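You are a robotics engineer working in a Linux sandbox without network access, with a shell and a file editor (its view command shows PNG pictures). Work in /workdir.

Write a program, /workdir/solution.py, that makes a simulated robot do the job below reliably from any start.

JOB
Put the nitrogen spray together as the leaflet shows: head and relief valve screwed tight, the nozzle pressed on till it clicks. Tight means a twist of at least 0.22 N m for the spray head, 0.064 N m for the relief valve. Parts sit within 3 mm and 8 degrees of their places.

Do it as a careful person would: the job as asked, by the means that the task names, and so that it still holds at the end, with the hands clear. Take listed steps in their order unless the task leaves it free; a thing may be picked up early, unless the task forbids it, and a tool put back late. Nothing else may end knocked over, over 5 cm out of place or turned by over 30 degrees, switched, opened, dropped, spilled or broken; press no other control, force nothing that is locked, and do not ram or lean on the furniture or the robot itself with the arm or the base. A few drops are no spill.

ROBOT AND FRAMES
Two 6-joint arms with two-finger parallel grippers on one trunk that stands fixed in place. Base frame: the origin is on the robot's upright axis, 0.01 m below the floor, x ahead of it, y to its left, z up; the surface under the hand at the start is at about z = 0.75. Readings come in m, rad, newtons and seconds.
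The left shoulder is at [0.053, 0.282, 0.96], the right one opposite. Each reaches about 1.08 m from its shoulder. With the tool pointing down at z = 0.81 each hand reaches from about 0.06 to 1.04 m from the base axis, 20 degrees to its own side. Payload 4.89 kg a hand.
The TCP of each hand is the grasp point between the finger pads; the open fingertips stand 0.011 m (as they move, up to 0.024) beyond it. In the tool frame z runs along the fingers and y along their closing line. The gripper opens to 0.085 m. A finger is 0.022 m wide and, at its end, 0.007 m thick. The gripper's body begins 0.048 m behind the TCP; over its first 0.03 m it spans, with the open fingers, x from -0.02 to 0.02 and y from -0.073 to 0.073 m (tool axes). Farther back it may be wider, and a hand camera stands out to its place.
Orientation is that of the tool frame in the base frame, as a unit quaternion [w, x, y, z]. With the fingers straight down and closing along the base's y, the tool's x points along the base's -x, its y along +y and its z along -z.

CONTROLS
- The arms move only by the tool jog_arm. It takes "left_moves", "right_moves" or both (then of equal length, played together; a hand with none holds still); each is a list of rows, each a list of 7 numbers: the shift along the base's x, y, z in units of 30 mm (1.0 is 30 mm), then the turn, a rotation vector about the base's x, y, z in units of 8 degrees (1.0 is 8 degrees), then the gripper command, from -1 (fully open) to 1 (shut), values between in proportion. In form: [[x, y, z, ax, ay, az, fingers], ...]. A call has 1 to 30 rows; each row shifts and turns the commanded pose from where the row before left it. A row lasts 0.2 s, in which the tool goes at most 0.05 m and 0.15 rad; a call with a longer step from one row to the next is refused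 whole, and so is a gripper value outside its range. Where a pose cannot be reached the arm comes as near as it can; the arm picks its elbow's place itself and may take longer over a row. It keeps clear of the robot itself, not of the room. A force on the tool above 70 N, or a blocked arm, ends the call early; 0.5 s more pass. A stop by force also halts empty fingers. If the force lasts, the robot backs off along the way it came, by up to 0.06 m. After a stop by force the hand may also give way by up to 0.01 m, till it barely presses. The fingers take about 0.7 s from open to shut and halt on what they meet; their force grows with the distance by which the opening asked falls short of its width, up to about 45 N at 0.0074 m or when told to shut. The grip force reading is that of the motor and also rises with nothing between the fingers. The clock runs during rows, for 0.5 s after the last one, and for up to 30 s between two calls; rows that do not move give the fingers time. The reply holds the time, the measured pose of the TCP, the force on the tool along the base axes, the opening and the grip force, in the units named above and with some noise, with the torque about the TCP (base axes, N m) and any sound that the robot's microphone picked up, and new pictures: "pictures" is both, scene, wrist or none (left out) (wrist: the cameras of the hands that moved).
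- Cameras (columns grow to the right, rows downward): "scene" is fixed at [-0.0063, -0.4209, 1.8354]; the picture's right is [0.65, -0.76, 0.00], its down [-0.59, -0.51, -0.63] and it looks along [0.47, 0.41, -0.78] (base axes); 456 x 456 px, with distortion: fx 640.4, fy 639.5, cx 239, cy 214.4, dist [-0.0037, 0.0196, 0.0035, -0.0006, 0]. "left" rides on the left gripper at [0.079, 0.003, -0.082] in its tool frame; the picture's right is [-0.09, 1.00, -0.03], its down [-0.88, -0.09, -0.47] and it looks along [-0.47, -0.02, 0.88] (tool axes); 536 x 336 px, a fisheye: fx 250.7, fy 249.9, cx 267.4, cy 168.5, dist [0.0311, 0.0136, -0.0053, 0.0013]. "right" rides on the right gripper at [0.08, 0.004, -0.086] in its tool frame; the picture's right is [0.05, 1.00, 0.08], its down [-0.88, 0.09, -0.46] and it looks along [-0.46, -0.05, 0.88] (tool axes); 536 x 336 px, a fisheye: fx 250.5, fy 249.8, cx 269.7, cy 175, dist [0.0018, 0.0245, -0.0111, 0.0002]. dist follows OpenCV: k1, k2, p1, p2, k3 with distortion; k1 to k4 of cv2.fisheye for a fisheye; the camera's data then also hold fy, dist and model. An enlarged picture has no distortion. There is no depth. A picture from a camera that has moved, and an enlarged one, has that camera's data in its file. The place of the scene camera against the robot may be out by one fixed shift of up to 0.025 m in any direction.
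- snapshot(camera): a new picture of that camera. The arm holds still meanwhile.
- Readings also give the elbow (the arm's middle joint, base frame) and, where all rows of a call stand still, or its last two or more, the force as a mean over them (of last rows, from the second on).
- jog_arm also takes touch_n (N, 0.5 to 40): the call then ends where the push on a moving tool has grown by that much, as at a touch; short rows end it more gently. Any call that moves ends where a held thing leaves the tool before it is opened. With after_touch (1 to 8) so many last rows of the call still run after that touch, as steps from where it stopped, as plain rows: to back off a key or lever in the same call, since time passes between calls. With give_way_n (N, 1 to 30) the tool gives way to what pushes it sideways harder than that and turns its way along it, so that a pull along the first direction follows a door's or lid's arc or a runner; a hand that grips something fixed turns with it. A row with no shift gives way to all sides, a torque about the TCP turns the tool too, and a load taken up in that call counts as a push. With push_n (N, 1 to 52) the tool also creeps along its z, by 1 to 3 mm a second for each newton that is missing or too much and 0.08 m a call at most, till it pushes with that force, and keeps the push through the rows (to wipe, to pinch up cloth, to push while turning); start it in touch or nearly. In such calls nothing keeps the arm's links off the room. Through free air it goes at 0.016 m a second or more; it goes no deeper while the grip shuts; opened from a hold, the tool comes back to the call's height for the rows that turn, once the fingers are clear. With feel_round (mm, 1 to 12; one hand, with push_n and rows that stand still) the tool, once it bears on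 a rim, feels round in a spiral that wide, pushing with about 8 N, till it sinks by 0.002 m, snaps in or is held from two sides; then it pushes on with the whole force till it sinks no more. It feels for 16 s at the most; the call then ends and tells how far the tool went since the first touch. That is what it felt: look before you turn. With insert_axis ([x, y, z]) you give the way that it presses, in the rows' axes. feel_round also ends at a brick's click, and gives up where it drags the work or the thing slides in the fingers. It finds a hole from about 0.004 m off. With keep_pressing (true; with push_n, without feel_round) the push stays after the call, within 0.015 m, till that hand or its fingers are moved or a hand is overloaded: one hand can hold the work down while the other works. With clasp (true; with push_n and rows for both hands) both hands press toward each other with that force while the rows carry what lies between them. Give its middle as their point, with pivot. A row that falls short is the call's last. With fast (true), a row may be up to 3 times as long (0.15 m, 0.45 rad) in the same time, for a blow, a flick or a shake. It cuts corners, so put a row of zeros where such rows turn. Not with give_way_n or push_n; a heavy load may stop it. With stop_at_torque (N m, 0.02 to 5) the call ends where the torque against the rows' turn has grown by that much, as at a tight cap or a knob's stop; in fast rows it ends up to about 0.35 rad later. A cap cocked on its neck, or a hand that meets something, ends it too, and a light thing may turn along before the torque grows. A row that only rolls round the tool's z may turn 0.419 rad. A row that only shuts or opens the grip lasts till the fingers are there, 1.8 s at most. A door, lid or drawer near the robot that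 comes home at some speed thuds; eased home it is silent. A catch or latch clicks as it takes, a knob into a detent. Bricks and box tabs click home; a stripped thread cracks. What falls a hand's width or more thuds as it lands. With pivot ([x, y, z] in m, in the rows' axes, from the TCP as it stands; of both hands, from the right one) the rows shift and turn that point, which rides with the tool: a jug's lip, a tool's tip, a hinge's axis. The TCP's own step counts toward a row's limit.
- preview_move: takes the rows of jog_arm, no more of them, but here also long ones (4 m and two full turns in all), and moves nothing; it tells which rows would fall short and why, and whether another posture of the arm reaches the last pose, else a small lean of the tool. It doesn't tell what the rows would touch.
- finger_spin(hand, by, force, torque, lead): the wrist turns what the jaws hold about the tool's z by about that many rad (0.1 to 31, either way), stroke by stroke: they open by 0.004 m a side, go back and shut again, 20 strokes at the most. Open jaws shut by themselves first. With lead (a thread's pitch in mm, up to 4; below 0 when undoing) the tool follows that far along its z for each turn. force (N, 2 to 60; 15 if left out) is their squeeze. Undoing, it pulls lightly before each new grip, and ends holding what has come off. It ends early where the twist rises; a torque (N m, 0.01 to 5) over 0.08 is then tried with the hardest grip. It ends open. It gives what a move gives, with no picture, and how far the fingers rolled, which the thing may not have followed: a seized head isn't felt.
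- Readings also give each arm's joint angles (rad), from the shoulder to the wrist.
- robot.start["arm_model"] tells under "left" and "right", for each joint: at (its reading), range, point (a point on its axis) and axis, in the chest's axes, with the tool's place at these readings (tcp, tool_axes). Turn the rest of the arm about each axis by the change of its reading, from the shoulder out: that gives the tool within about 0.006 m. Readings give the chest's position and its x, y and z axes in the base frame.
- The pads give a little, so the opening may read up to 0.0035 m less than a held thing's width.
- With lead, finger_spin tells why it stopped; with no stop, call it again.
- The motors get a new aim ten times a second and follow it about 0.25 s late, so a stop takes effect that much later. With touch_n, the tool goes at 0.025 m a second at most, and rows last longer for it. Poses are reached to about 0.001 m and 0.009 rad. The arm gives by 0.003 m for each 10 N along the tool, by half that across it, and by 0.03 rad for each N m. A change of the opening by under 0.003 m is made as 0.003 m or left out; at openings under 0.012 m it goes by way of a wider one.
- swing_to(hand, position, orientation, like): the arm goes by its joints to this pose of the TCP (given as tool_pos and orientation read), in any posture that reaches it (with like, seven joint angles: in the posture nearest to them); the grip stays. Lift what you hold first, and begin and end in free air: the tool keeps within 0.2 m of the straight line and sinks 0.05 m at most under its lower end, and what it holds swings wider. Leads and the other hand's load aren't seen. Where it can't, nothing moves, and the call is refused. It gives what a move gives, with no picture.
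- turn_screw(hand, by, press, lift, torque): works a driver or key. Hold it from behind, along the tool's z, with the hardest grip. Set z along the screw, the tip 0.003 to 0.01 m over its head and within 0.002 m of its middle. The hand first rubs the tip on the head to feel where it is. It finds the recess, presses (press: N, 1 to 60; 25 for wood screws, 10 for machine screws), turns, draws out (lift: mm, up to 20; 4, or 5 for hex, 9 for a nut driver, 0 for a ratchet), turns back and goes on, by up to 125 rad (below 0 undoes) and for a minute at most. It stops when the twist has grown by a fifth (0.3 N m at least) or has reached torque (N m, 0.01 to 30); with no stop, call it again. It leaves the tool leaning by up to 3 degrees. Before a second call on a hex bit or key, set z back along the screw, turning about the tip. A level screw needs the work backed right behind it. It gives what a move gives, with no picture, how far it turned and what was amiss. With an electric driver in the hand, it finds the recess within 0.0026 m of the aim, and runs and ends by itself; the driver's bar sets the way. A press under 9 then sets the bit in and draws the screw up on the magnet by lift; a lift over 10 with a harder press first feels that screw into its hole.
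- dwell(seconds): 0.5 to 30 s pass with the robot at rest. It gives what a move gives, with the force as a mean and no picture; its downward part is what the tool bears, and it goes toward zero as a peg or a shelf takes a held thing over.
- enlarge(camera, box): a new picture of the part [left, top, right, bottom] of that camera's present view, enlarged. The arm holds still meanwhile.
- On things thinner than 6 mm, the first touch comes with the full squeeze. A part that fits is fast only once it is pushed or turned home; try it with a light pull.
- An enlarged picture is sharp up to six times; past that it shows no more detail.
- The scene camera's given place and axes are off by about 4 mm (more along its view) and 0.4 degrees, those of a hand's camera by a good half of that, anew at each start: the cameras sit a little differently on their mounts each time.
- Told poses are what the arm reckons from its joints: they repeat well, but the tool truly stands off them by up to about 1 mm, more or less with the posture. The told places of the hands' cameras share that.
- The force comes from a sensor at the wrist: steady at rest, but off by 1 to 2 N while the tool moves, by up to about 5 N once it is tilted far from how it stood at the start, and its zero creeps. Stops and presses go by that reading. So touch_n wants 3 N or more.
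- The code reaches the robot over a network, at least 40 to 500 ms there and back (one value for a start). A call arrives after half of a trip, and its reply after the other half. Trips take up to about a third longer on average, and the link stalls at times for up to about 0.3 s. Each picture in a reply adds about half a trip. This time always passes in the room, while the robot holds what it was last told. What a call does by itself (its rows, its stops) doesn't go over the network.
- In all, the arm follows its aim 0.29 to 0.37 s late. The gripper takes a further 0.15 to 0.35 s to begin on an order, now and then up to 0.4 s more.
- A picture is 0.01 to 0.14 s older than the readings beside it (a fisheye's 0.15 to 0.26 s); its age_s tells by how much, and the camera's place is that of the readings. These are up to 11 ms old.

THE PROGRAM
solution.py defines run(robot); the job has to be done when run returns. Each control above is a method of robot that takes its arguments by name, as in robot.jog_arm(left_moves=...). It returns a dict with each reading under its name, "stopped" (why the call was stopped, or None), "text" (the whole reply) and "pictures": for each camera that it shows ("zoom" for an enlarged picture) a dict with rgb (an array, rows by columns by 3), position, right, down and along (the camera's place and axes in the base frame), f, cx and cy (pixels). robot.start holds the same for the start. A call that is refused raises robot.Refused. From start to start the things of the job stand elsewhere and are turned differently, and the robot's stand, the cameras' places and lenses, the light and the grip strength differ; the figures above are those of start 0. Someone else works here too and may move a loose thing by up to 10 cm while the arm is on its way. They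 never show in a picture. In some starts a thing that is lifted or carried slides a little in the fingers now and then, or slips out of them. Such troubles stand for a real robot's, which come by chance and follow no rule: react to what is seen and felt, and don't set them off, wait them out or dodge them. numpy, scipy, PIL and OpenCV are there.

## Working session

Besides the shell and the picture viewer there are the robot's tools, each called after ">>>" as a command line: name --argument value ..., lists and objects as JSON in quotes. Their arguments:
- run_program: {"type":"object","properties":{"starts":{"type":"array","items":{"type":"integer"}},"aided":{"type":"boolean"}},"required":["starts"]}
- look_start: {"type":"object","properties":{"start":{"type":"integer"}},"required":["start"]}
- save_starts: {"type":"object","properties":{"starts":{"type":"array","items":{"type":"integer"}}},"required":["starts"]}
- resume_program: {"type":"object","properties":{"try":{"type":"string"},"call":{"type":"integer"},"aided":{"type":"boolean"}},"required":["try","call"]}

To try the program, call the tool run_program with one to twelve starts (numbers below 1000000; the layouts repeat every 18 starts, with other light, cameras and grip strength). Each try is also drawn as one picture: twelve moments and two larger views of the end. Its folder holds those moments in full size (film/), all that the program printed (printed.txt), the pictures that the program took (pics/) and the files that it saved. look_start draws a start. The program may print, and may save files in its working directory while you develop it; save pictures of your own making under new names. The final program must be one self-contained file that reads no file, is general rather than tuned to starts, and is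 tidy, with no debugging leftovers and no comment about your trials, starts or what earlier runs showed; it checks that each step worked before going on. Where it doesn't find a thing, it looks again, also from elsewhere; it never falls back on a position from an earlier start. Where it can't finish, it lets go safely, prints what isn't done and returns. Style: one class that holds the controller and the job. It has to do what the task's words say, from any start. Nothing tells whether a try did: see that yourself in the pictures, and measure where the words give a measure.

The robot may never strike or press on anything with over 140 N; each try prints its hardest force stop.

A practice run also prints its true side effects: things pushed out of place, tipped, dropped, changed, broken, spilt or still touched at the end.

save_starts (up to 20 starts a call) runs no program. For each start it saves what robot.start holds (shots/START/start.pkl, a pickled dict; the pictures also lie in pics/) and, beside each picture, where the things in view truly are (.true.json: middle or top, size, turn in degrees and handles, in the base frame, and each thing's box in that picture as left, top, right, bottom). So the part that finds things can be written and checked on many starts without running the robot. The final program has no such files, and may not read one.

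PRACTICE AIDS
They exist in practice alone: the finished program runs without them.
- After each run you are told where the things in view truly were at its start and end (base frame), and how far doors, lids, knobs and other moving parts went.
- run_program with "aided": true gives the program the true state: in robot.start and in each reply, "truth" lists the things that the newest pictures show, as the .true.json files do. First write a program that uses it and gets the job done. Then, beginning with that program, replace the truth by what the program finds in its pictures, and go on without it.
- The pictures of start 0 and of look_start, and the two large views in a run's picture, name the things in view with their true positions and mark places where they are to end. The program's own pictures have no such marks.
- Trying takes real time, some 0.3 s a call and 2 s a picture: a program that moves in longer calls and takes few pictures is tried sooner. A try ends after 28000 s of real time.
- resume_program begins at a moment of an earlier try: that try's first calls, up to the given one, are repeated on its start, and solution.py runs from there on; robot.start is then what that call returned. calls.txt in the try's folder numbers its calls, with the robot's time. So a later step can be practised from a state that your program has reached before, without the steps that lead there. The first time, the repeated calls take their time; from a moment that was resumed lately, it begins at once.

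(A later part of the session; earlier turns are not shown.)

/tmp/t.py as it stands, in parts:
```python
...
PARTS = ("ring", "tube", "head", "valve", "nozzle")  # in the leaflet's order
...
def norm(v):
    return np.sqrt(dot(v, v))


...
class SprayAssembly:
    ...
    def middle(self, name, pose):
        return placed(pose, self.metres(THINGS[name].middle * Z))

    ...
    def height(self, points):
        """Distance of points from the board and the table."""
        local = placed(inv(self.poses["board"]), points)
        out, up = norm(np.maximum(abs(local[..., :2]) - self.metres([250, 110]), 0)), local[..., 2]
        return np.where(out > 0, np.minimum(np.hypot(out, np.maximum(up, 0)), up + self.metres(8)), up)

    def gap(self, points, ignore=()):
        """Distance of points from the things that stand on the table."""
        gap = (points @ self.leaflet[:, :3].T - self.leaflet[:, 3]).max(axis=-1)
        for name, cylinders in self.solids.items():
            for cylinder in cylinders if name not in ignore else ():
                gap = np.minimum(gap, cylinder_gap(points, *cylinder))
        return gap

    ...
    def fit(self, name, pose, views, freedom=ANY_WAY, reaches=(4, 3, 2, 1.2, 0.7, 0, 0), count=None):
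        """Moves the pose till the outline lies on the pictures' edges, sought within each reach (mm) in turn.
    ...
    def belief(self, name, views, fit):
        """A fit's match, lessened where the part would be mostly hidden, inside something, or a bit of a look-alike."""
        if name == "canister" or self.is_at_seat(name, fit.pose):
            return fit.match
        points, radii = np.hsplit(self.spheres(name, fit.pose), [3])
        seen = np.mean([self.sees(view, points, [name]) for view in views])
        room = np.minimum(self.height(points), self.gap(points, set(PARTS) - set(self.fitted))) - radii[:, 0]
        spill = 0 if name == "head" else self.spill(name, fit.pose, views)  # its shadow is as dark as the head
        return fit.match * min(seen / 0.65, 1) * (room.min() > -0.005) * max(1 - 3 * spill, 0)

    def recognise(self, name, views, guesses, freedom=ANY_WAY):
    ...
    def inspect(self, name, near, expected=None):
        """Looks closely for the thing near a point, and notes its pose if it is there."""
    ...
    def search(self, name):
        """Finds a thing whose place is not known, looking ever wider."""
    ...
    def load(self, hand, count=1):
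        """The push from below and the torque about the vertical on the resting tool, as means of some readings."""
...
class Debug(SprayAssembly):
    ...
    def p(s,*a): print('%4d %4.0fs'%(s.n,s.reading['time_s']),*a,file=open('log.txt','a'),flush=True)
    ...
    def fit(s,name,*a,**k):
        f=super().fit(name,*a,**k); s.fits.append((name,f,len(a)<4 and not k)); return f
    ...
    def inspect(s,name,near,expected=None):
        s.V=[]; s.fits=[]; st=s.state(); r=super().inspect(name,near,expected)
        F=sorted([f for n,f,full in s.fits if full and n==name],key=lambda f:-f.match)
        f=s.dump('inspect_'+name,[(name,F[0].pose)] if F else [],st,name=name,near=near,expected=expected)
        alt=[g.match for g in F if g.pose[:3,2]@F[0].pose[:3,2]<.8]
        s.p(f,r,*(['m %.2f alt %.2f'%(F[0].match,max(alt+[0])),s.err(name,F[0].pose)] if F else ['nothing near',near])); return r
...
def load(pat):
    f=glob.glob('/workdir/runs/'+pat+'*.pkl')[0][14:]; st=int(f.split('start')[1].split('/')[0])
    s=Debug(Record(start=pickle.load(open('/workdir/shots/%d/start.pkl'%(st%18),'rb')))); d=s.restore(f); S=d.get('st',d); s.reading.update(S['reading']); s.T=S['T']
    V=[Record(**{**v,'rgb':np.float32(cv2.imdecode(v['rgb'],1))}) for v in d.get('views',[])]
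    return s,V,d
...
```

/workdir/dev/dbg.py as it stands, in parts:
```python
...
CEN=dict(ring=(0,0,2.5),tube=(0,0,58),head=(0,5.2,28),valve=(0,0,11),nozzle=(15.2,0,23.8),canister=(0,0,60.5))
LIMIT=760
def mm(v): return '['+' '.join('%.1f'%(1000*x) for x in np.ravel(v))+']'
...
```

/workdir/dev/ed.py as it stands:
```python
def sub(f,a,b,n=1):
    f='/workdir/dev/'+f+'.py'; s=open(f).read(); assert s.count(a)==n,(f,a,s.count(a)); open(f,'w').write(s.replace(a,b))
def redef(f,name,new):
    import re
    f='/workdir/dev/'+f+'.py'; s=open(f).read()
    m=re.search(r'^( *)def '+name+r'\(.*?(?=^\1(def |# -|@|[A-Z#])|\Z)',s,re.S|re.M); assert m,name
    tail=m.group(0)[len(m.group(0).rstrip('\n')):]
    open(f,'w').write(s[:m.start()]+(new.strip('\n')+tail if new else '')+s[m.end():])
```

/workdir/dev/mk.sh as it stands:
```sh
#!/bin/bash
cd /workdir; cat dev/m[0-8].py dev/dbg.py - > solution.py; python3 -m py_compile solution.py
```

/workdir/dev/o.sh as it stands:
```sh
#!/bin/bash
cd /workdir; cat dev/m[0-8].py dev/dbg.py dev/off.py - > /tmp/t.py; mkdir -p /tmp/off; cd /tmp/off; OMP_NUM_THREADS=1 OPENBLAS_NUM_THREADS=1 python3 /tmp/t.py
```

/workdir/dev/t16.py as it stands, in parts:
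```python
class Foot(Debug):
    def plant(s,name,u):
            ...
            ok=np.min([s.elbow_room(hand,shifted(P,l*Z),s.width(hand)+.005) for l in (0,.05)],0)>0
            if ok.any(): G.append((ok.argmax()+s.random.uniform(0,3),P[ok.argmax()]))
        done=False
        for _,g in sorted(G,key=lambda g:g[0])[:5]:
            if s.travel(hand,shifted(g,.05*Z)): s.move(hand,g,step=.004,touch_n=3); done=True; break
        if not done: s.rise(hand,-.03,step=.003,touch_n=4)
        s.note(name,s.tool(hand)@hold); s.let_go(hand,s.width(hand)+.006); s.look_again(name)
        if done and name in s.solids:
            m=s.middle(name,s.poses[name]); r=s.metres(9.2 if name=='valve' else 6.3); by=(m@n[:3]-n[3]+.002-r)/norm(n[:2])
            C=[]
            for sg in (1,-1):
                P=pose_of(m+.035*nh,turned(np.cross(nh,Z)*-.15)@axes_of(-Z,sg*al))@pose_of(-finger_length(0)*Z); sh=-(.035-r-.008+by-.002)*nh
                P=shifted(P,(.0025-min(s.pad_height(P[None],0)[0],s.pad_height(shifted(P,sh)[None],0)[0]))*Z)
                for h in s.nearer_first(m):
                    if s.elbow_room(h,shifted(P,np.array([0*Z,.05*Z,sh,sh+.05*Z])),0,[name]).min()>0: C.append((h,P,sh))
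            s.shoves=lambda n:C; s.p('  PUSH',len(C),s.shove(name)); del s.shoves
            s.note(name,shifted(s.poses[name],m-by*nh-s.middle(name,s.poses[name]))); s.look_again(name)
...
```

```bash
cd /workdir/dev; sed -i 's/by=(m@n\[:3\]-n\[3\]+.002-r)\/norm(n\[:2\])/by=(m@n[:3]-n[3]+.002-r)\/norm(n[:2])-.003/' t16.py; grep -c 'norm(n\[:2\])-.003' t16.py; ./mk.sh < t16.py; sed -i 's/^LIMIT=760/LIMIT=1100/' ../solution.py; ((cat mc.py; echo "mc(list(range(120)))") | ./o.sh > /tmp/mc.out 2>&1 &) ; sleep 2; echo ok
```

```text
1
ok
```

>>> run_program --starts '[72,73,74,75,76,77,78,79,80,81,82,83]' --aided true

```text
start 72: the program ran to its end; ended at 633 s after 270 calls; force stops 0; side effects: none; picture: runs/063_start72/film.png
truly, at the start (base frame, m): sealing ring middle [0.613, 0.172, 0.768], turned -94.0 degrees; dip tube middle [0.736, 0.024, 0.765], turned -65.0 degrees; spray head middle [0.711, -0.143, 0.785], turned 67.0 degrees; relief valve middle [0.562, -0.084, 0.766], turned -128.0 degrees; spray nozzle middle [0.539, -0.177, 0.762], turned -11.0 degrees; red lead middle [0.518, -0.483, 0.753]; blue lead middle [0.59, -0.515, 0.753]; red plug middle [0.535, -0.591, 0.756], turned 163.0 degrees; red plug middle [0.491, -0.588, 0.756], turned 154.0 degrees; spray canister middle [0.61, 0.028, 0.818], turned -95.0 degrees; blue plug middle [0.674, -0.594, 0.756], turned 82.0 degrees; blue plug middle [0.555, -0.633, 0.756], turned 8.0 degrees; nitrogen spray board middle [0.649, 0.025, 0.804], turned -95.0 degrees
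truly, at the end (base frame, m): sealing ring middle [0.613, 0.172, 0.768], turned -94.0 degrees; dip tube middle [0.736, 0.025, 0.765], turned -65.0 degrees; spray head middle [0.711, -0.143, 0.785], turned 67.0 degrees; relief valve middle [0.714, -0.071, 0.766], turned 83.0 degrees; spray nozzle middle [0.59, -0.091, 0.762], turned -28.0 degrees; red plug middle [0.535, -0.591, 0.756], turned 163.0 degrees; red plug middle [0.491, -0.588, 0.756], turned 154.0 degrees; blue lead middle [0.59, -0.515, 0.753]; blue plug middle [0.555, -0.633, 0.756], turned 8.0 degrees; red lead middle [0.518, -0.483, 0.753]; yellow plug middle [0.554, 0.649, 0.756], turned 34.0 degrees; yellow lead middle [0.64, 0.584, 0.756]; blue plug middle [0.674, -0.594, 0.756], turned 82.0 degrees; black lead middle [0.679, 0.562, 0.753]; yellow plug middle [0.592, 0.701, 0.756], turned 30.0 degrees; black plug middle [0.652, 0.672, 0.756], turned 179.0 degrees
The ring is in place.
The tube is in place.
The head is in place.
The valve is in place.
The nozzle is in place.

start 73: the program ran to its end; ended at 708 s after 300 calls; force stops 0; side effects: none; picture: runs/063_start73/film.png
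truly, at the start (base frame, m): sealing ring middle [0.61, 0.147, 0.751], turned -96.0 degrees; dip tube middle [0.711, 0.182, 0.75], turned -170.0 degrees; spray head middle [0.738, -0.026, 0.767], turned -54.0 degrees; relief valve middle [0.516, 0.036, 0.742], turned 8.0 degrees; spray nozzle middle [0.661, -0.179, 0.745], turned 153.0 degrees; spray canister middle [0.624, 0.007, 0.798], turned -87.0 degrees; nitrogen spray board middle [0.662, 0.009, 0.785], turned -87.0 degrees; black lead middle [0.644, 0.521, 0.736]
truly, at the end (base frame, m): sealing ring middle [0.61, 0.147, 0.751], turned -96.0 degrees; dip tube middle [0.704, 0.181, 0.75], turned -171.0 degrees; spray head middle [0.738, -0.026, 0.767], turned -54.0 degrees; relief valve middle [0.756, -0.147, 0.749], turned -86.0 degrees; spray nozzle middle [0.626, -0.086, 0.745], turned 60.0 degrees; yellow lead middle [0.563, 0.567, 0.736]; red plug middle [0.565, -0.629, 0.74], turned 164.0 degrees; yellow plug middle [0.468, 0.626, 0.74], turned 49.0 degrees; black plug middle [0.63, 0.618, 0.74], turned 145.0 degrees; red lead middle [0.466, -0.607, 0.736]; black lead middle [0.644, 0.521, 0.736]; red plug middle [0.56, -0.67, 0.74], turned 125.0 degrees; blue plug middle [0.664, -0.614, 0.74], turned 44.0 degrees; black plug middle [0.649, 0.629, 0.74], turned 47.0 degrees; yellow plug middle [0.534, 0.689, 0.74], turned 16.0 degrees; blue lead middle [0.681, -0.508, 0.736]
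The ring is in place.
The tube is in place.
The head is in place.
The valve is in place.
The nozzle is in place.

start 74: the program ran to its end; ended at 574 s after 255 calls; force stops 0; side effects: none; picture: runs/063_start74/film.png
truly, at the start (base frame, m): sealing ring middle [0.76, -0.053, 0.764], turned 87.0 degrees; dip tube middle [0.591, -0.068, 0.759], turned 57.0 degrees; spray head middle [0.632, 0.172, 0.78], turned 5.0 degrees; relief valve middle [0.783, 0.358, 0.755], turned -14.0 degrees; spray nozzle middle [0.844, 0.189, 0.751], turned -120.0 degrees; nitrogen spray leaflet middle [0.448, 0.04, 0.87], turned 87.0 degrees; spray canister middle [0.74, 0.083, 0.811], turned 92.0 degrees; nitrogen spray board middle [0.703, 0.082, 0.798], turned 92.0 degrees; blue lead middle [0.588, 0.58, 0.75]; blue plug middle [0.692, 0.644, 0.753], turned 142.0 degrees; red lead middle [0.767, 0.602, 0.75]
truly, at the end (base frame, m): sealing ring middle [0.76, -0.053, 0.764], turned 87.0 degrees; dip tube middle [0.591, -0.068, 0.759], turned 57.0 degrees; spray head middle [0.632, 0.172, 0.78], turned 5.0 degrees; relief valve middle [0.583, 0.008, 0.755], turned -86.0 degrees; spray nozzle middle [0.658, 0.071, 0.758], turned 0.0 degrees; blue lead middle [0.588, 0.58, 0.75]; blue plug middle [0.601, 0.684, 0.753], turned 132.0 degrees; blue plug middle [0.692, 0.644, 0.753], turned 142.0 degrees; black lead middle [0.704, -0.476, 0.75]; black plug middle [0.745, -0.58, 0.753], turned 8.0 degrees; red lead middle [0.767, 0.602, 0.75]; black plug middle [0.783, -0.541, 0.753], turned 7.0 degrees; red plug middle [0.74, 0.707, 0.753], turned -35.0 degrees; yellow lead middle [0.787, -0.467, 0.75]
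The ring is in place.
The tube is in place.
The head is in place.
The valve is in place.
The nozzle is in place.

start 75: the program ran to its end; ended at 607 s after 252 calls; force stops 0; side effects: none; picture: runs/063_start75/film.png
truly, at the start (base frame, m): sealing ring middle [0.799, -0.15, 0.761], turned -81.0 degrees; dip tube middle [0.666, -0.052, 0.756], turned 89.0 degrees; spray head middle [0.724, 0.184, 0.778], turned -153.0 degrees; relief valve middle [0.816, 0.156, 0.759], turned 38.0 degrees; spray nozzle middle [0.812, 0.207, 0.755], turned -130.0 degrees; nitrogen spray leaflet middle [0.477, -0.071, 0.874], turned 94.0 degrees; spray canister middle [0.783, -0.005, 0.811], turned 94.0 degrees; nitrogen spray board middle [0.744, -0.007, 0.797], turned 94.0 degrees
truly, at the end (base frame, m): sealing ring middle [0.799, -0.15, 0.761], turned -81.0 degrees; dip tube middle [0.666, -0.052, 0.756], turned 89.0 degrees; spray head middle [0.724, 0.184, 0.778], turned -153.0 degrees; relief valve middle [0.662, 0.069, 0.759], turned -101.0 degrees; spray nozzle middle [0.675, -0.214, 0.755], turned 150.0 degrees; blue plug middle [0.7, 0.558, 0.749], turned 177.0 degrees; blue plug middle [0.752, 0.573, 0.749], turned -164.0 degrees; blue lead middle [0.724, 0.46, 0.745]; black plug middle [0.772, -0.571, 0.749], turned -8.0 degrees; red plug middle [0.767, 0.619, 0.749], turned -31.0 degrees
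The ring is in place.
The tube is in place.
The head is in place.
The valve is in place.
The nozzle is in place.

start 76: the program ran to its end; ended at 670 s after 292 calls; force stops 0; side effects: none; picture: runs/063_start76/film.png
truly, at the start (base frame, m): sealing ring middle [0.82, -0.159, 0.755], turned 95.0 degrees; dip tube middle [0.636, 0.037, 0.754], turned 18.0 degrees; spray head middle [0.666, 0.147, 0.771], turned 159.0 degrees; relief valve middle [0.866, 0.072, 0.746], turned 170.0 degrees; spray nozzle middle [0.78, -0.109, 0.749], turned 30.0 degrees; nitrogen spray leaflet middle [0.461, -0.088, 0.87], turned 103.0 degrees; spray canister middle [0.783, -0.028, 0.801], turned 101.0 degrees; nitrogen spray board middle [0.746, -0.036, 0.789], turned 101.0 degrees; blue lead middle [0.667, 0.446, 0.741]
truly, at the end (base frame, m): sealing ring middle [0.82, -0.159, 0.755], turned 95.0 degrees; dip tube middle [0.624, 0.031, 0.751], turned 35.0 degrees; spray head middle [0.666, 0.147, 0.771], turned 159.0 degrees; relief valve middle [0.632, -0.117, 0.746], turned 12.0 degrees; spray nozzle middle [0.71, 0.068, 0.749], turned -152.0 degrees; blue plug middle [0.605, 0.525, 0.744], turned -117.0 degrees; blue plug middle [0.64, 0.557, 0.744], turned -31.0 degrees; red plug middle [0.686, 0.587, 0.744], turned -33.0 degrees; blue lead middle [0.667, 0.446, 0.741]; red plug middle [0.729, 0.596, 0.744], turned -37.0 degrees; red lead middle [0.729, 0.488, 0.741]
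The ring is in place.
The tube is in place.
The head is in place.
The valve is in place.
The nozzle is in place.

start 77: the program ran to its end; ended at 906 s after 387 calls; force stops 0; side effects: none; picture: runs/063_start77/film.png
truly, at the start (base frame, m): sealing ring middle [0.787, -0.023, 0.76], turned -77.0 degrees; dip tube middle [0.654, 0.0, 0.755], turned -82.0 degrees; spray head middle [0.618, 0.205, 0.776], turned -23.0 degrees; relief valve middle [0.745, 0.205, 0.758], turned -111.0 degrees; spray nozzle middle [0.871, 0.106, 0.746], turned -3.0 degrees; nitrogen spray leaflet middle [0.453, 0.094, 0.872], turned 88.0 degrees; blue lead middle [0.624, 0.615, 0.745]; spray canister middle [0.763, 0.116, 0.808], turned 95.0 degrees; red lead middle [0.767, 0.636, 0.745]; blue plug middle [0.701, 0.695, 0.749], turned 164.0 degrees
truly, at the end (base frame, m): sealing ring middle [0.787, -0.023, 0.76], turned -77.0 degrees; dip tube middle [0.654, 0.0, 0.755], turned -82.0 degrees; spray head middle [0.618, 0.205, 0.776], turned -23.0 degrees; relief valve middle [0.604, 0.077, 0.75], turned -84.0 degrees; spray nozzle middle [0.545, -0.006, 0.746], turned 134.0 degrees; blue lead middle [0.624, 0.615, 0.745]; blue plug middle [0.599, 0.737, 0.749], turned -23.0 degrees; blue plug middle [0.701, 0.695, 0.749], turned 164.0 degrees; black plug middle [0.757, -0.508, 0.749], turned 3.0 degrees; black plug middle [0.784, -0.521, 0.749], turned -11.0 degrees; red lead middle [0.767, 0.636, 0.745]
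Stopped: the nozzle was not found. Not done: ring, tube, head, valve, nozzle.

start 78: the program ran to its end; ended at 669 s after 272 calls; force stops 0; side effects: none; picture: runs/063_start78/film.png
truly, at the start (base frame, m): sealing ring middle [0.649, 0.136, 0.763], turned 104.0 degrees; dip tube middle [0.828, 0.028, 0.758], turned -30.0 degrees; spray head middle [0.768, 0.101, 0.78], turned -56.0 degrees; relief valve middle [0.706, -0.052, 0.762], turned 159.0 degrees; spray nozzle middle [0.615, -0.172, 0.75], turned -141.0 degrees; spray canister middle [0.692, 0.003, 0.81], turned -77.0 degrees; yellow lead middle [0.472, 0.469, 0.749]; nitrogen spray board middle [0.728, 0.012, 0.797], turned -77.0 degrees
truly, at the end (base frame, m): sealing ring middle [0.649, 0.136, 0.763], turned 104.0 degrees; dip tube middle [0.828, 0.028, 0.758], turned -30.0 degrees; spray head middle [0.768, 0.101, 0.78], turned -56.0 degrees; relief valve middle [0.761, -0.102, 0.762], turned 101.0 degrees; spray nozzle middle [0.837, -0.144, 0.758], turned 1.0 degrees; yellow plug middle [0.491, 0.574, 0.753], turned 13.0 degrees; black plug middle [0.53, 0.606, 0.753], turned -146.0 degrees; black lead middle [0.624, 0.554, 0.749]; black plug middle [0.57, 0.644, 0.753], turned -129.0 degrees; yellow plug middle [0.435, 0.589, 0.753], turned 124.0 degrees; yellow lead middle [0.472, 0.469, 0.749]; red lead middle [0.764, -0.511, 0.749]; red plug middle [0.767, -0.619, 0.753], turned 130.0 degrees
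The ring is in place.
The tube is in place.
The head is in place.
The valve is in place.
The nozzle is in place.

start 79: the program ran to its end; ended at 526 s after 210 calls; force stops 0; side effects: none; picture: runs/063_start79/film.png
truly, at the start (base frame, m): sealing ring middle [0.784, -0.191, 0.751], turned -78.0 degrees; dip tube middle [0.687, -0.105, 0.751], turned -128.0 degrees; spray head middle [0.651, 0.12, 0.769], turned -106.0 degrees; relief valve middle [0.86, -0.029, 0.742], turned 106.0 degrees; spray nozzle middle [0.768, 0.08, 0.745], turned -84.0 degrees; blue lead middle [0.679, 0.502, 0.736]; red lead middle [0.777, 0.474, 0.736]; nitrogen spray leaflet middle [0.475, 0.025, 0.866], turned 91.0 degrees
truly, at the end (base frame, m): sealing ring middle [0.784, -0.191, 0.751], turned -78.0 degrees; dip tube middle [0.684, -0.11, 0.751], turned -129.0 degrees; spray head middle [0.651, 0.12, 0.769], turned -106.0 degrees; relief valve middle [0.775, 0.083, 0.75], turned -145.0 degrees; spray nozzle middle [0.685, 0.0, 0.745], turned -1.0 degrees; blue plug middle [0.639, 0.599, 0.74], turned -173.0 degrees; blue lead middle [0.679, 0.502, 0.736]; blue plug middle [0.713, 0.616, 0.74], turned -166.0 degrees; red plug middle [0.748, 0.578, 0.74], turned -35.0 degrees; black plug middle [0.717, -0.687, 0.74], turned -41.0 degrees
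The ring is in place.
The tube is in place.
The head is in place.
The valve is in place.
The nozzle is in place.

start 80: the program ran to its end; ended at 623 s after 273 calls; force stops 0; side effects: none; picture: runs/063_start80/film.png
truly, at the start (base frame, m): sealing ring middle [0.774, 0.039, 0.761], turned -77.0 degrees; dip tube middle [0.64, 0.372, 0.76], turned 115.0 degrees; spray head middle [0.635, 0.303, 0.778], turned 172.0 degrees; relief valve middle [0.731, 0.303, 0.759], turned -123.0 degrees; spray nozzle middle [0.718, 0.248, 0.755], turned 172.0 degrees; nitrogen spray leaflet middle [0.473, 0.092, 0.874], turned 96.0 degrees; blue lead middle [0.592, 0.653, 0.745]; spray canister middle [0.74, 0.179, 0.811], turned 99.0 degrees; nitrogen spray board middle [0.701, 0.172, 0.797], turned 99.0 degrees; blue plug middle [0.638, 0.749, 0.749], turned -42.0 degrees; blue plug middle [0.588, 0.763, 0.749], turned -172.0 degrees; red lead middle [0.737, 0.728, 0.745]
truly, at the end (base frame, m): sealing ring middle [0.774, 0.039, 0.761], turned -77.0 degrees; dip tube middle [0.637, 0.378, 0.76], turned 114.0 degrees; spray head middle [0.635, 0.303, 0.778], turned 172.0 degrees; relief valve middle [0.616, 0.15, 0.759], turned -71.0 degrees; spray nozzle middle [0.572, 0.233, 0.754], turned 64.0 degrees; blue lead middle [0.592, 0.653, 0.745]; blue plug middle [0.588, 0.763, 0.749], turned -172.0 degrees; blue plug middle [0.638, 0.749, 0.749], turned -42.0 degrees
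The ring is in place.
The tube is in place.
The head is in place.
The valve is in place.
The nozzle is in place.

start 81: the program ran to its end; ended at 634 s after 263 calls; force stops 0; side effects: none; picture: runs/063_start81/film.png
truly, at the start (base frame, m): sealing ring middle [0.658, 0.146, 0.758], turned -50.0 degrees; dip tube middle [0.858, -0.066, 0.753], turned -109.0 degrees; spray head middle [0.77, 0.05, 0.775], turned -16.0 degrees; relief valve middle [0.578, 0.061, 0.749], turned 93.0 degrees; spray nozzle middle [0.693, -0.162, 0.752], turned 81.0 degrees; spray canister middle [0.697, 0.014, 0.806], turned -78.0 degrees; black lead middle [0.619, 0.526, 0.743]; yellow lead middle [0.516, 0.492, 0.744]
truly, at the end (base frame, m): sealing ring middle [0.658, 0.146, 0.758], turned -50.0 degrees; dip tube middle [0.858, -0.066, 0.753], turned -109.0 degrees; spray head middle [0.77, 0.05, 0.775], turned -16.0 degrees; relief valve middle [0.803, -0.096, 0.757], turned 103.0 degrees; spray nozzle middle [0.819, 0.088, 0.75], turned 120.0 degrees; yellow plug middle [0.526, 0.569, 0.747], turned -175.0 degrees; yellow plug middle [0.516, 0.616, 0.747], turned -15.0 degrees; black plug middle [0.575, 0.622, 0.747], turned 170.0 degrees; yellow lead middle [0.516, 0.492, 0.744]; black lead middle [0.619, 0.526, 0.743]; black plug middle [0.618, 0.632, 0.747], turned 171.0 degrees; red plug middle [0.762, -0.609, 0.747], turned 127.0 degrees; red lead middle [0.761, -0.502, 0.743]
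The ring is in place.
The tube is in place.
The head is in place.
The valve is in place.
The nozzle is in place.

start 82: the program ran to its end; ended at 641 s after 248 calls; force stops 0; side effects: none; picture: runs/063_start82/film.png
truly, at the start (base frame, m): sealing ring middle [0.81, -0.178, 0.766], turned 97.0 degrees; dip tube middle [0.646, -0.121, 0.762], turned 49.0 degrees; spray head middle [0.667, -0.044, 0.783], turned -161.0 degrees; relief valve middle [0.824, 0.177, 0.764], turned -22.0 degrees; spray nozzle middle [0.876, 0.019, 0.752], turned 176.0 degrees; nitrogen spray leaflet middle [0.485, -0.063, 0.874], turned 94.0 degrees
truly, at the end (base frame, m): sealing ring middle [0.81, -0.178, 0.766], turned 98.0 degrees; dip tube middle [0.645, -0.122, 0.762], turned 49.0 degrees; spray head middle [0.666, -0.045, 0.783], turned -161.0 degrees; relief valve middle [0.632, 0.133, 0.764], turned -73.0 degrees; spray nozzle middle [0.755, 0.063, 0.76], turned -28.0 degrees; blue plug middle [0.663, 0.551, 0.754], turned -158.0 degrees; blue plug middle [0.678, 0.597, 0.754], turned -150.0 degrees; blue lead middle [0.732, 0.497, 0.754]; red plug middle [0.749, 0.584, 0.755], turned -43.0 degrees; black plug middle [0.739, -0.656, 0.755], turned -6.0 degrees; black lead middle [0.762, -0.541, 0.751]; red plug middle [0.793, 0.588, 0.755], turned -46.0 degrees; red lead middle [0.781, 0.481, 0.751]
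The ring is in place.
The tube is in place.
The head is in place.
The valve is in place.
The nozzle is in place.

start 83: the program ran to its end; ended at 596 s after 233 calls; force stops 0; side effects: none; picture: runs/063_start83/film.png
truly, at the start (base frame, m): sealing ring middle [0.733, -0.243, 0.751], turned -102.0 degrees; dip tube middle [0.553, -0.11, 0.743], turned 155.0 degrees; spray head middle [0.638, 0.048, 0.769], turned 45.0 degrees; relief valve middle [0.839, 0.032, 0.742], turned 66.0 degrees; spray nozzle middle [0.716, 0.024, 0.745], turned 55.0 degrees; nitrogen spray leaflet middle [0.429, -0.069, 0.864], turned 88.0 degrees; spray canister middle [0.739, -0.097, 0.801], turned 83.0 degrees; nitrogen spray board middle [0.699, -0.092, 0.788], turned 83.0 degrees; blue lead middle [0.752, 0.466, 0.736]; red lead middle [0.849, 0.41, 0.736]
truly, at the end (base frame, m): sealing ring middle [0.733, -0.243, 0.751], turned -102.0 degrees; dip tube middle [0.553, -0.11, 0.743], turned 155.0 degrees; spray head middle [0.638, 0.048, 0.769], turned 45.0 degrees; relief valve middle [0.564, -0.024, 0.742], turned -115.0 degrees; spray nozzle middle [0.665, -0.043, 0.745], turned -30.0 degrees; black lead middle [0.56, -0.646, 0.736]; black plug middle [0.67, -0.645, 0.739], turned 62.0 degrees; black plug middle [0.628, -0.737, 0.739], turned -3.0 degrees; blue lead middle [0.752, 0.466, 0.736]; blue plug middle [0.78, 0.569, 0.739], turned 160.0 degrees; yellow lead middle [0.759, -0.646, 0.736]
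The ring is in place.
The tube is in place.
The head is in place.
The valve is in place.
The nozzle is in place.
```

```bash
cd /workdir; cat /tmp/mc.out; for s in $(seq 72 83); do echo -n "$s: "; grep -o 'PLANT [a-z]* [A-Za-z]*\|WAYS [0-9]*\|FREE\|dislodged\|STOP\|overview 6' runs/063_start$s/log.txt | tr '\n' ' '; echo; done; grep -v 'no route' runs/063_start77/log.txt | grep -A40 'PLANT nozzle' | grep -v 'fetch grip 0.0[1-9]' | cut -c1-170 | head -30
```

```text
120 runs 0 failed 4 shoved [34 44 31 11]
72: overview 6 PLANT valve True WAYS 4 WAYS 33 FREE PLANT nozzle True WAYS 4 dislodged WAYS 0 dislodged WAYS 10 FREE STOP PLANT valve True overview 6 WAYS 11 dislodged WAYS 24 FREE PLANT nozzle False WAYS 12 WAYS 40 FREE 
73: overview 6 PLANT valve False overview 6 WAYS 33 WAYS 51 FREE PLANT nozzle True WAYS 24 dislodged WAYS 2 WAYS 0 dislodged WAYS 6 FREE PLANT valve True WAYS 2 dislodged WAYS 29 FREE PLANT nozzle True WAYS 4 WAYS 56 FREE 
74: overview 6 PLANT valve True WAYS 12 WAYS 18 FREE PLANT nozzle True WAYS 14 dislodged WAYS 14 FREE PLANT valve True WAYS 5 dislodged WAYS 6 FREE PLANT nozzle True WAYS 30 WAYS 16 FREE 
75: overview 6 PLANT valve True WAYS 7 WAYS 23 FREE PLANT nozzle True WAYS 0 dislodged WAYS 24 FREE PLANT valve True WAYS 16 dislodged WAYS 25 FREE PLANT nozzle True WAYS 6 WAYS 12 FREE 
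76: overview 6 PLANT valve True WAYS 0 dislodged WAYS 23 FREE PLANT nozzle True WAYS 0 dislodged WAYS 26 FREE PLANT valve True overview 6 WAYS 25 dislodged WAYS 33 FREE PLANT nozzle True WAYS 7 WAYS 28 FREE 
77: overview 6 PLANT valve True WAYS 1 WAYS 7 FREE PLANT nozzle False WAYS 8 dislodged WAYS 20 FREE PLANT valve True WAYS 30 dislodged WAYS 8 FREE PLANT nozzle True overview 6 overview 6 overview 6 overview 6 overview 6 overview 6 
78: overview 6 PLANT valve True WAYS 6 WAYS 34 FREE PLANT nozzle True WAYS 2 dislodged WAYS 22 FREE PLANT valve True WAYS 21 dislodged WAYS 32 FREE PLANT nozzle True WAYS 6 WAYS 42 FREE 
79: overview 6 PLANT valve False WAYS 8 WAYS 4 FREE PLANT nozzle True WAYS 6 dislodged WAYS 42 FREE PLANT valve False WAYS 4 dislodged WAYS 30 FREE PLANT nozzle True WAYS 4 WAYS 38 FREE 
80: overview 6 PLANT valve False WAYS 18 WAYS 23 FREE PLANT nozzle True WAYS 0 dislodged overview 6 WAYS 4 FREE PLANT valve True WAYS 33 dislodged WAYS 14 FREE PLANT nozzle True WAYS 27 WAYS 22 FREE 
81: overview 6 PLANT valve True WAYS 0 dislodged WAYS 15 FREE PLANT nozzle True WAYS 0 STOP dislodged WAYS 8 FREE PLANT valve True WAYS 9 dislodged WAYS 28 FREE PLANT nozzle False WAYS 8 WAYS 0 dislodged WAYS 20 FREE 
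82: overview 6 PLANT valve True WAYS 2 WAYS 42 FREE PLANT nozzle False WAYS 3 dislodged WAYS 40 FREE STOP PLANT valve True WAYS 15 dislodged WAYS 30 FREE STOP PLANT nozzle True overview 6 WAYS 32 WAYS 42 FREE 
83: overview 6 PLANT valve False WAYS 13 WAYS 22 FREE PLANT nozzle True WAYS 8 dislodged WAYS 46 FREE PLANT valve True WAYS 6 dislodged WAYS 17 FREE PLANT nozzle True WAYS 4 WAYS 52 FREE 
 126  306s PLANT nozzle False gap [265.8]
 126  306s   WAYS 8
 126  306s DISLODGE nozzle
 133  330s   fetch grip 0.000 z=[-0.  0. -1.] [0.8573 0.1201 0.7676] yaw -60.3 F [-0.3, 0.2, 0.0] T [-0.05, -0.07, -0.03] w 0.0125 37.8
 138  343s   dislodged [0.8185 0.2754 0.7565]
 144  353s 12_inspect_nozzle True m 0.77 alt 0.00 at [0.815 0.275 0.757] ax [ 0.46 -0.87 -0.15] err [-0.4 0.5 -0.7] tilt 99
 144  353s   WAYS 20
 144  353s FREE nozzle
 160  392s 13_inspect_valve True m 0.77 alt 0.00 at [0.554 0.061 0.75 ] ax [ 0.96  0.29 -0.01] err [1.0 0.1 0.3] tilt 92
 166  406s   shove valve from h=2.1 z=[-0.14  0.01 -0.99] [0.602  0.0626 0.7686] yaw -92.9 F [-0.5, 0.4, 0.0] T [-0.06, -0.1, 0.0] w 0.0 30.8
 167  408s   shove to  [0.58   0.0634 0.7688] yaw -92.4 F [-0.1, 0.5, -0.5] T [-0.09, -0.02, -0.02] w 0.0 30.7
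 169  410s   PUSH 4 True
 175  422s 15_inspect_valve True m 0.83 alt 0.00 at [0.546 0.063 0.75 ] ax [0.97 0.22 0.05] err [-0.0 0.0 0.4] tilt 88
 175  422s PLANT valve True gap [7.9]
 175  422s   WAYS 30
 175  422s DISLODGE valve
 181  442s   fetch grip 0.000 z=[-0.17 -0.   -0.99] [0.5632 0.0649 0.7685] yaw -0.4 F [0.3, -0.3, 0.2] T [0.02, 0.01, -0.01] w 0.0172 37.9
 186  452s   dislodged [0.5942 0.0755 0.7501]
 193  472s 16_inspect_valve True m 0.84 alt 0.00 at [0.593 0.077 0.751] ax [ 1.    0.05 -0.04] err [-0.2 0.8 0.4] tilt 92
 193  472s   WAYS 8
 193  472s FREE valve
 213  524s 17_inspect_nozzle True m 0.75 alt 0.00 at [ 0.542 -0.023  0.748] ax [ 0.93  0.36 -0.  ] err [-0.1 0.7 0.6] tilt 90
 217  534s   shove nozzle from h=2.8 z=[-0.15  0.01 -0.99] [ 0.5897 -0.0214  0.7693] yaw -92.4 F [0.3, -0.3, 0.2] T [0.03, 0.01, -0.02] w 0.0 30.1
 218  536s   shove to  [ 0.5712 -0.0205  0.7684] yaw -92.4 F [0.1, -0.6, 0.5] T [0.05, -0.02, -0.01] w 0.0 30.5
 220  538s   PUSH 4 True
 226  550s 19_inspect_nozzle False m 0.57 alt 0.00 at [ 0.538 -0.031  0.748] ax [0.73 0.68 0.02] err [5.6 -5.5 16.1] tilt 90
 226  550s PLANT nozzle True gap [6.7]
 240  582s overview 6 20_overview
 246  592s 21_inspect_nozzle False m 0.59 alt 0.00 at [ 0.538 -0.032  0.749] ax [ 0.72  0.69 -0.02] err [15.5 -15.5 14.5] tilt 90
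 260  623s overview 6 22_overview
```

```bash
cd /workdir/dev; cat > /tmp/e.py <<'E'
from ed import *
sub('m1','''        gap = (points @ self.leaflet[:, :3].T - self.leaflet[:, 3]).max(axis=-1)
''','''        gap = (points @ self.leaflet[:, :3].T - self.leaflet[:, 3]).max(axis=-1)
        if "leaflet" in ignore:
            gap = np.full_like(gap, np.inf)
''')
sub('m2','''        room = np.minimum(self.height(points), self.gap(points, set(PARTS) - set(self.fitted))) - radii[:, 0]
        spill = 0 if name == "head" else self.spill(name, fit.pose, views)  # its shadow is as dark as the head
        return fit.match * min(seen / 0.65, 1) * (room.min() > -0.005) * max(1 - 3 * spill, 0)
''','''        room = np.minimum(self.height(points), self.gap(points, {"leaflet", *PARTS} - set(self.fitted))) - radii[:, 0]
        if room.min() < -0.005 or self.gap(self.middle(name, fit.pose), self.solids) < 0:
            return 0.0
        in_leaflet = (self.gap(points, self.solids) - radii[:, 0]).min() < -0.005  # unlikely, unless that has shifted
        spill = 0 if name == "head" else self.spill(name, fit.pose, views)  # its shadow is as dark as the head
        return fit.match * min(seen / 0.65, 1) * (0.8 if in_leaflet else 1) * max(1 - 3 * spill, 0)
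''')
E
PYTHONPATH=. python3 /tmp/e.py; cat > /tmp/q.py <<'E'
import re, multiprocessing as mp
J=[]
for lg in sorted(glob.glob('/workdir/runs/06[23]_start*/log.txt')+glob.glob('/workdir/runs/0[45]4_start*/log.txt')):
    for l in open(lg):
        m=re.search(r'(\d+_inspect_\w+) (False|True) (.*)',l)
        if m and 'canister' not in m[1] and (m[2]=='False' or '063' in lg and 'nozzle' in m[1]): J.append((lg[14:-7]+m[1],m[2],m[3]))
def job(j):
    s,V,d=load(j[0]); n=d['name']; L=[]
    s.close_views=lambda *a:V; s.p=lambda *a:L.append(' '.join(map(str,a))); s.dump=lambda *a,**k:''
    r=s.inspect(n,d['near'],d['expected'])
    e=lambda t:(lambda m:m and norm(np.array(m[1].split(),float)))(re.search(r'err \[(.*?)\]',t))
    if str(r)!=j[1] or r and abs((e(L[-1]) or 0)-(e(j[2]) or 0))>3: print(j[0],j[1],j[2][:7],'%.0f'%(e(j[2]) or 0),'->',L[-1],flush=True)
print(len(J),flush=True)
with mp.Pool(2) as p: p.map(job,J,1)
E
timeout 570 ./o.sh < /tmp/q.py
```

```text
199
062_start76/13_inspect_nozzle False m 0.35  34 ->  True m 0.72 alt 0.00 at [ 0.572 -0.063  0.744] ax [-0.96  0.27  0.05] err [-3.2 -14.8 16.9] tilt 90
062_start76/15_inspect_nozzle False m 0.35  38 ->  True m 0.76 alt 0.00 at [ 0.572 -0.063  0.744] ax [-0.97  0.26  0.01] err [-0.5 -2.6 9.3] tilt 90
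062_start76/16_inspect_nozzle False m 0.35  37 ->  True m 0.82 alt 0.00 at [ 0.571 -0.063  0.743] ax [-0.96  0.28  0.03] err [-0.0 -1.5 7.6] tilt 90
062_start76/18_inspect_nozzle False m 0.38  35 ->  True m 0.91 alt 0.00 at [ 0.572 -0.063  0.743] ax [-0.96  0.27  0.02] err [-7.4 -27.3 4.1] tilt 90
062_start76/24_inspect_nozzle False m 0.39  30 ->  True m 0.89 alt 0.00 at [ 0.572 -0.063  0.744] ax [-0.96  0.26  0.  ] err [-3.5 -13.9 16.3] tilt 90
062_start76/27_inspect_nozzle False m 0.34  30 ->  True m 0.80 alt 0.00 at [ 0.571 -0.063  0.744] ax [-0.97  0.26 -0.  ] err [-0.6 -1.8 7.5] tilt 90
062_start76/30_inspect_nozzle False m 0.39  33 ->  True m 0.90 alt 0.00 at [ 0.572 -0.063  0.743] ax [-0.96  0.28  0.05] err [0.3 -0.7 4.5] tilt 90
062_start77/14_inspect_nozzle False m 0.57  23 ->  True m 0.79 alt 0.00 at [ 0.538 -0.025  0.749] ax [ 0.54  0.84 -0.01] err [-0.6 0.2 1.0] tilt 90
062_start77/27_inspect_nozzle False m 0.56  25 ->  True m 0.79 alt 0.00 at [ 0.539 -0.025  0.749] ax [ 0.54  0.84 -0.  ] err [-0.1 0.4 0.0] tilt 90
062_start77/30_inspect_nozzle False m 0.49  26 ->  True m 0.77 alt 0.00 at [ 0.539 -0.025  0.749] ax [ 0.54  0.84 -0.01] err [-0.3 0.4 0.0] tilt 90
062_start81/15_inspect_nozzle False m 0.54  8 ->  True m 0.77 alt 0.00 at [0.9   0.068 0.747] ax [-0.22 -0.97 -0.01] err [0.1 0.0 -0.7] tilt 90
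062_start81/17_inspect_nozzle False m 0.58  19 ->  True m 0.82 alt 0.00 at [0.9   0.069 0.747] ax [-0.23 -0.97 -0.01] err [-0.2 0.2 0.1] tilt 90
062_start81/18_inspect_nozzle False m 0.68  19 ->  True m 0.67 alt 0.00 at [0.901 0.068 0.747] ax [-0.21 -0.98  0.01] err [-9.6 2.2 16.6] tilt 90
062_start81/20_inspect_nozzle False m 0.58  11 ->  True m 0.79 alt 0.00 at [0.9   0.068 0.747] ax [-0.23 -0.97 -0.01] err [-0.2 0.0 -0.6] tilt 90
062_start81/21_inspect_nozzle False m 0.60  21 ->  True m 0.78 alt 0.00 at [0.9   0.068 0.748] ax [-0.2  -0.98 -0.06] err [0.7 0.3 -0.1] tilt 90
062_start81/24_inspect_nozzle False m 0.58  19 ->  True m 0.76 alt 0.00 at [0.9   0.068 0.747] ax [-0.21 -0.98 -0.04] err [0.4 0.3 -1.7] tilt 90
062_start81/23_inspect_nozzle False m 0.63  6 ->  True m 0.85 alt 0.00 at [0.9   0.068 0.747] ax [-0.22 -0.97 -0.03] err [0.2 -0.0 -0.4] tilt 90
062_start81/25_inspect_nozzle False m 0.66  12 ->  True m 0.79 alt 0.00 at [0.9   0.069 0.748] ax [-0.22 -0.98 -0.02] err [0.0 0.3 3.5] tilt 90
062_start81/29_inspect_nozzle False m 0.57  19 ->  True m 0.86 alt 0.00 at [0.9   0.068 0.747] ax [-0.21 -0.98 -0.04] err [0.4 0.3 -1.6] tilt 90
062_start81/31_inspect_nozzle False m 0.61  10 ->  True m 0.80 alt 0.00 at [0.901 0.069 0.747] ax [-0.23 -0.97 -0.  ] err [0.0 0.2 -1.5] tilt 90
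062_start82/16_inspect_nozzle False m 0.35  32 ->  True m 0.61 alt 0.00 at [ 0.61  -0.186  0.754] ax [-0.94  0.34 -0.  ] err [-0.5 -2.6 -7.9] tilt 89
062_start81/33_inspect_nozzle False m 0.62  11 ->  True m 0.83 alt 0.00 at [0.9   0.069 0.747] ax [-0.23 -0.97 -0.01] err [-0.1 0.2 -0.8] tilt 90
063_start77/21_inspect_nozzle False m 0.59  26 ->  True m 0.74 alt 0.00 at [ 0.538 -0.032  0.748] ax [0.73 0.68 0.01] err [0.1 0.6 0.3] tilt 90
063_start77/19_inspect_nozzle False m 0.57  18 ->  True m 0.75 alt 0.00 at [ 0.538 -0.031  0.749] ax [0.73 0.68 0.01] err [0.3 0.8 0.3] tilt 90
063_start77/23_inspect_nozzle False m 0.59  23 ->  True m 0.76 alt 0.00 at [ 0.539 -0.031  0.749] ax [ 0.72  0.69 -0.01] err [0.1 0.8 0.4] tilt 90
063_start77/30_inspect_nozzle False m 0.54  27 ->  True m 0.82 alt 0.00 at [ 0.538 -0.031  0.749] ax [ 0.74  0.68 -0.01] err [0.4 0.6 0.3] tilt 90
063_start77/31_inspect_nozzle False m 0.65  25 ->  True m 0.83 alt 0.00 at [ 0.538 -0.032  0.749] ax [ 0.73  0.68 -0.02] err [0.1 0.7 0.7] tilt 90
063_start77/33_inspect_nozzle False m 0.60  26 ->  True m 0.74 alt 0.00 at [ 0.538 -0.031  0.748] ax [0.74 0.67 0.02] err [0.3 0.9 1.0] tilt 90
063_start77/37_inspect_nozzle False m 0.51  26 ->  True m 0.76 alt 0.00 at [ 0.538 -0.032  0.749] ax [ 0.72  0.69 -0.03] err [-0.0 0.6 0.5] tilt 90
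063_start80/12_inspect_nozzle False m 0.87  26 ->  True m 0.87 alt 0.00 at [0.571 0.254 0.749] ax [-1.    0.01  0.04] err [0.2 23.6 -15.2] tilt 90
```

```bash
cd /workdir/dev; cat t12.py; grep -n 'in_leaflet' m2.py; ./mk.sh < t12.py; sed -i 's/^LIMIT=760/LIMIT=1100/' ../solution.py; grep -n '^LIMIT' ../solution.py
```

```text
class Undo(Debug):
    def rel(s,hand,a,b):
        s.zoom(hand,s.poses['head'][:3,3],.3); return int(np.degrees(wrap(radians(s.T[NAMES[a]]['yaw']-s.T[NAMES[b]]['yaw']))).round())
    def undo(s,name,step,push,count,grips,under):
        C=[(min(b,1)+.1*min(o,.2)-.01*k,h,p) for k,h in enumerate(s.nearer_first(s.poses[name][:3,3])) for g in grips for p,b,o in zip(*s.strokes(name,h,*g))]
        if name=='head':
            pose,w,op=s.crown(name); P=spun(pose,radians([35,145,215,325]))
            C=[(min(r,.004)*100+min(sl,.6)-.01*k,h,p) for k,h in enumerate(s.nearer_first(pose[:3,3])) for p,r,sl in zip(P,np.minimum(s.elbow_room(h,P,op),s.elbow_room(h,spun(P,-.4),op,PARTS)),s.posture(h,P).slack)]
        _,hand,pose=max(C,key=lambda c:c[0])
        free=s.take_hold(name,hand,pose,8)
        if not free: s.p('UNDO no hold',name); s.let_go(hand,s.crown(name)[2]); return
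        r0=s.rel(hand,name,under); s.follow(hand,[],rest=5,push_n=push); t0=s.tool(hand); out=[]
        for k in range(count):
            s.follow(hand,[spun(s.tool(hand),radians(step))],rest=0,push_n=push)
            out.append('%.0f'%(-100*(s.load(hand).torque-free.torque)))
            if k%4==3: out.append('(%d)'%(s.rel(hand,name,under)-r0))
        s.p('UNDO',name,' '.join(out),mm((s.tool(hand)-t0)[:3,3])); s.ease(hand,free); s.let_go(hand,s.crown(name)[2])
    def fit_part(s,n):
        if n=='head': s.tr('canister')
        super().fit_part(n)
        if n=='nozzle':
            s.undo('valve',-2,11,8,[(72,)],'head')
            THINGS['head'].crown=(55,24,72); s.undo('head',-1.5,30,20,[(2,)],'canister')
def run(robot):
    s=Undo(robot)
    s.assemble()
    s.p('END cpu %.0f'%time.process_time())
254:        in_leaflet = (self.gap(points, self.solids) - radii[:, 0]).min() < -0.005  # unlikely, unless that has shifted
256:        return fit.match * min(seen / 0.65, 1) * (0.8 if in_leaflet else 1) * max(1 - 3 * spill, 0)
1744:LIMIT=1100
```

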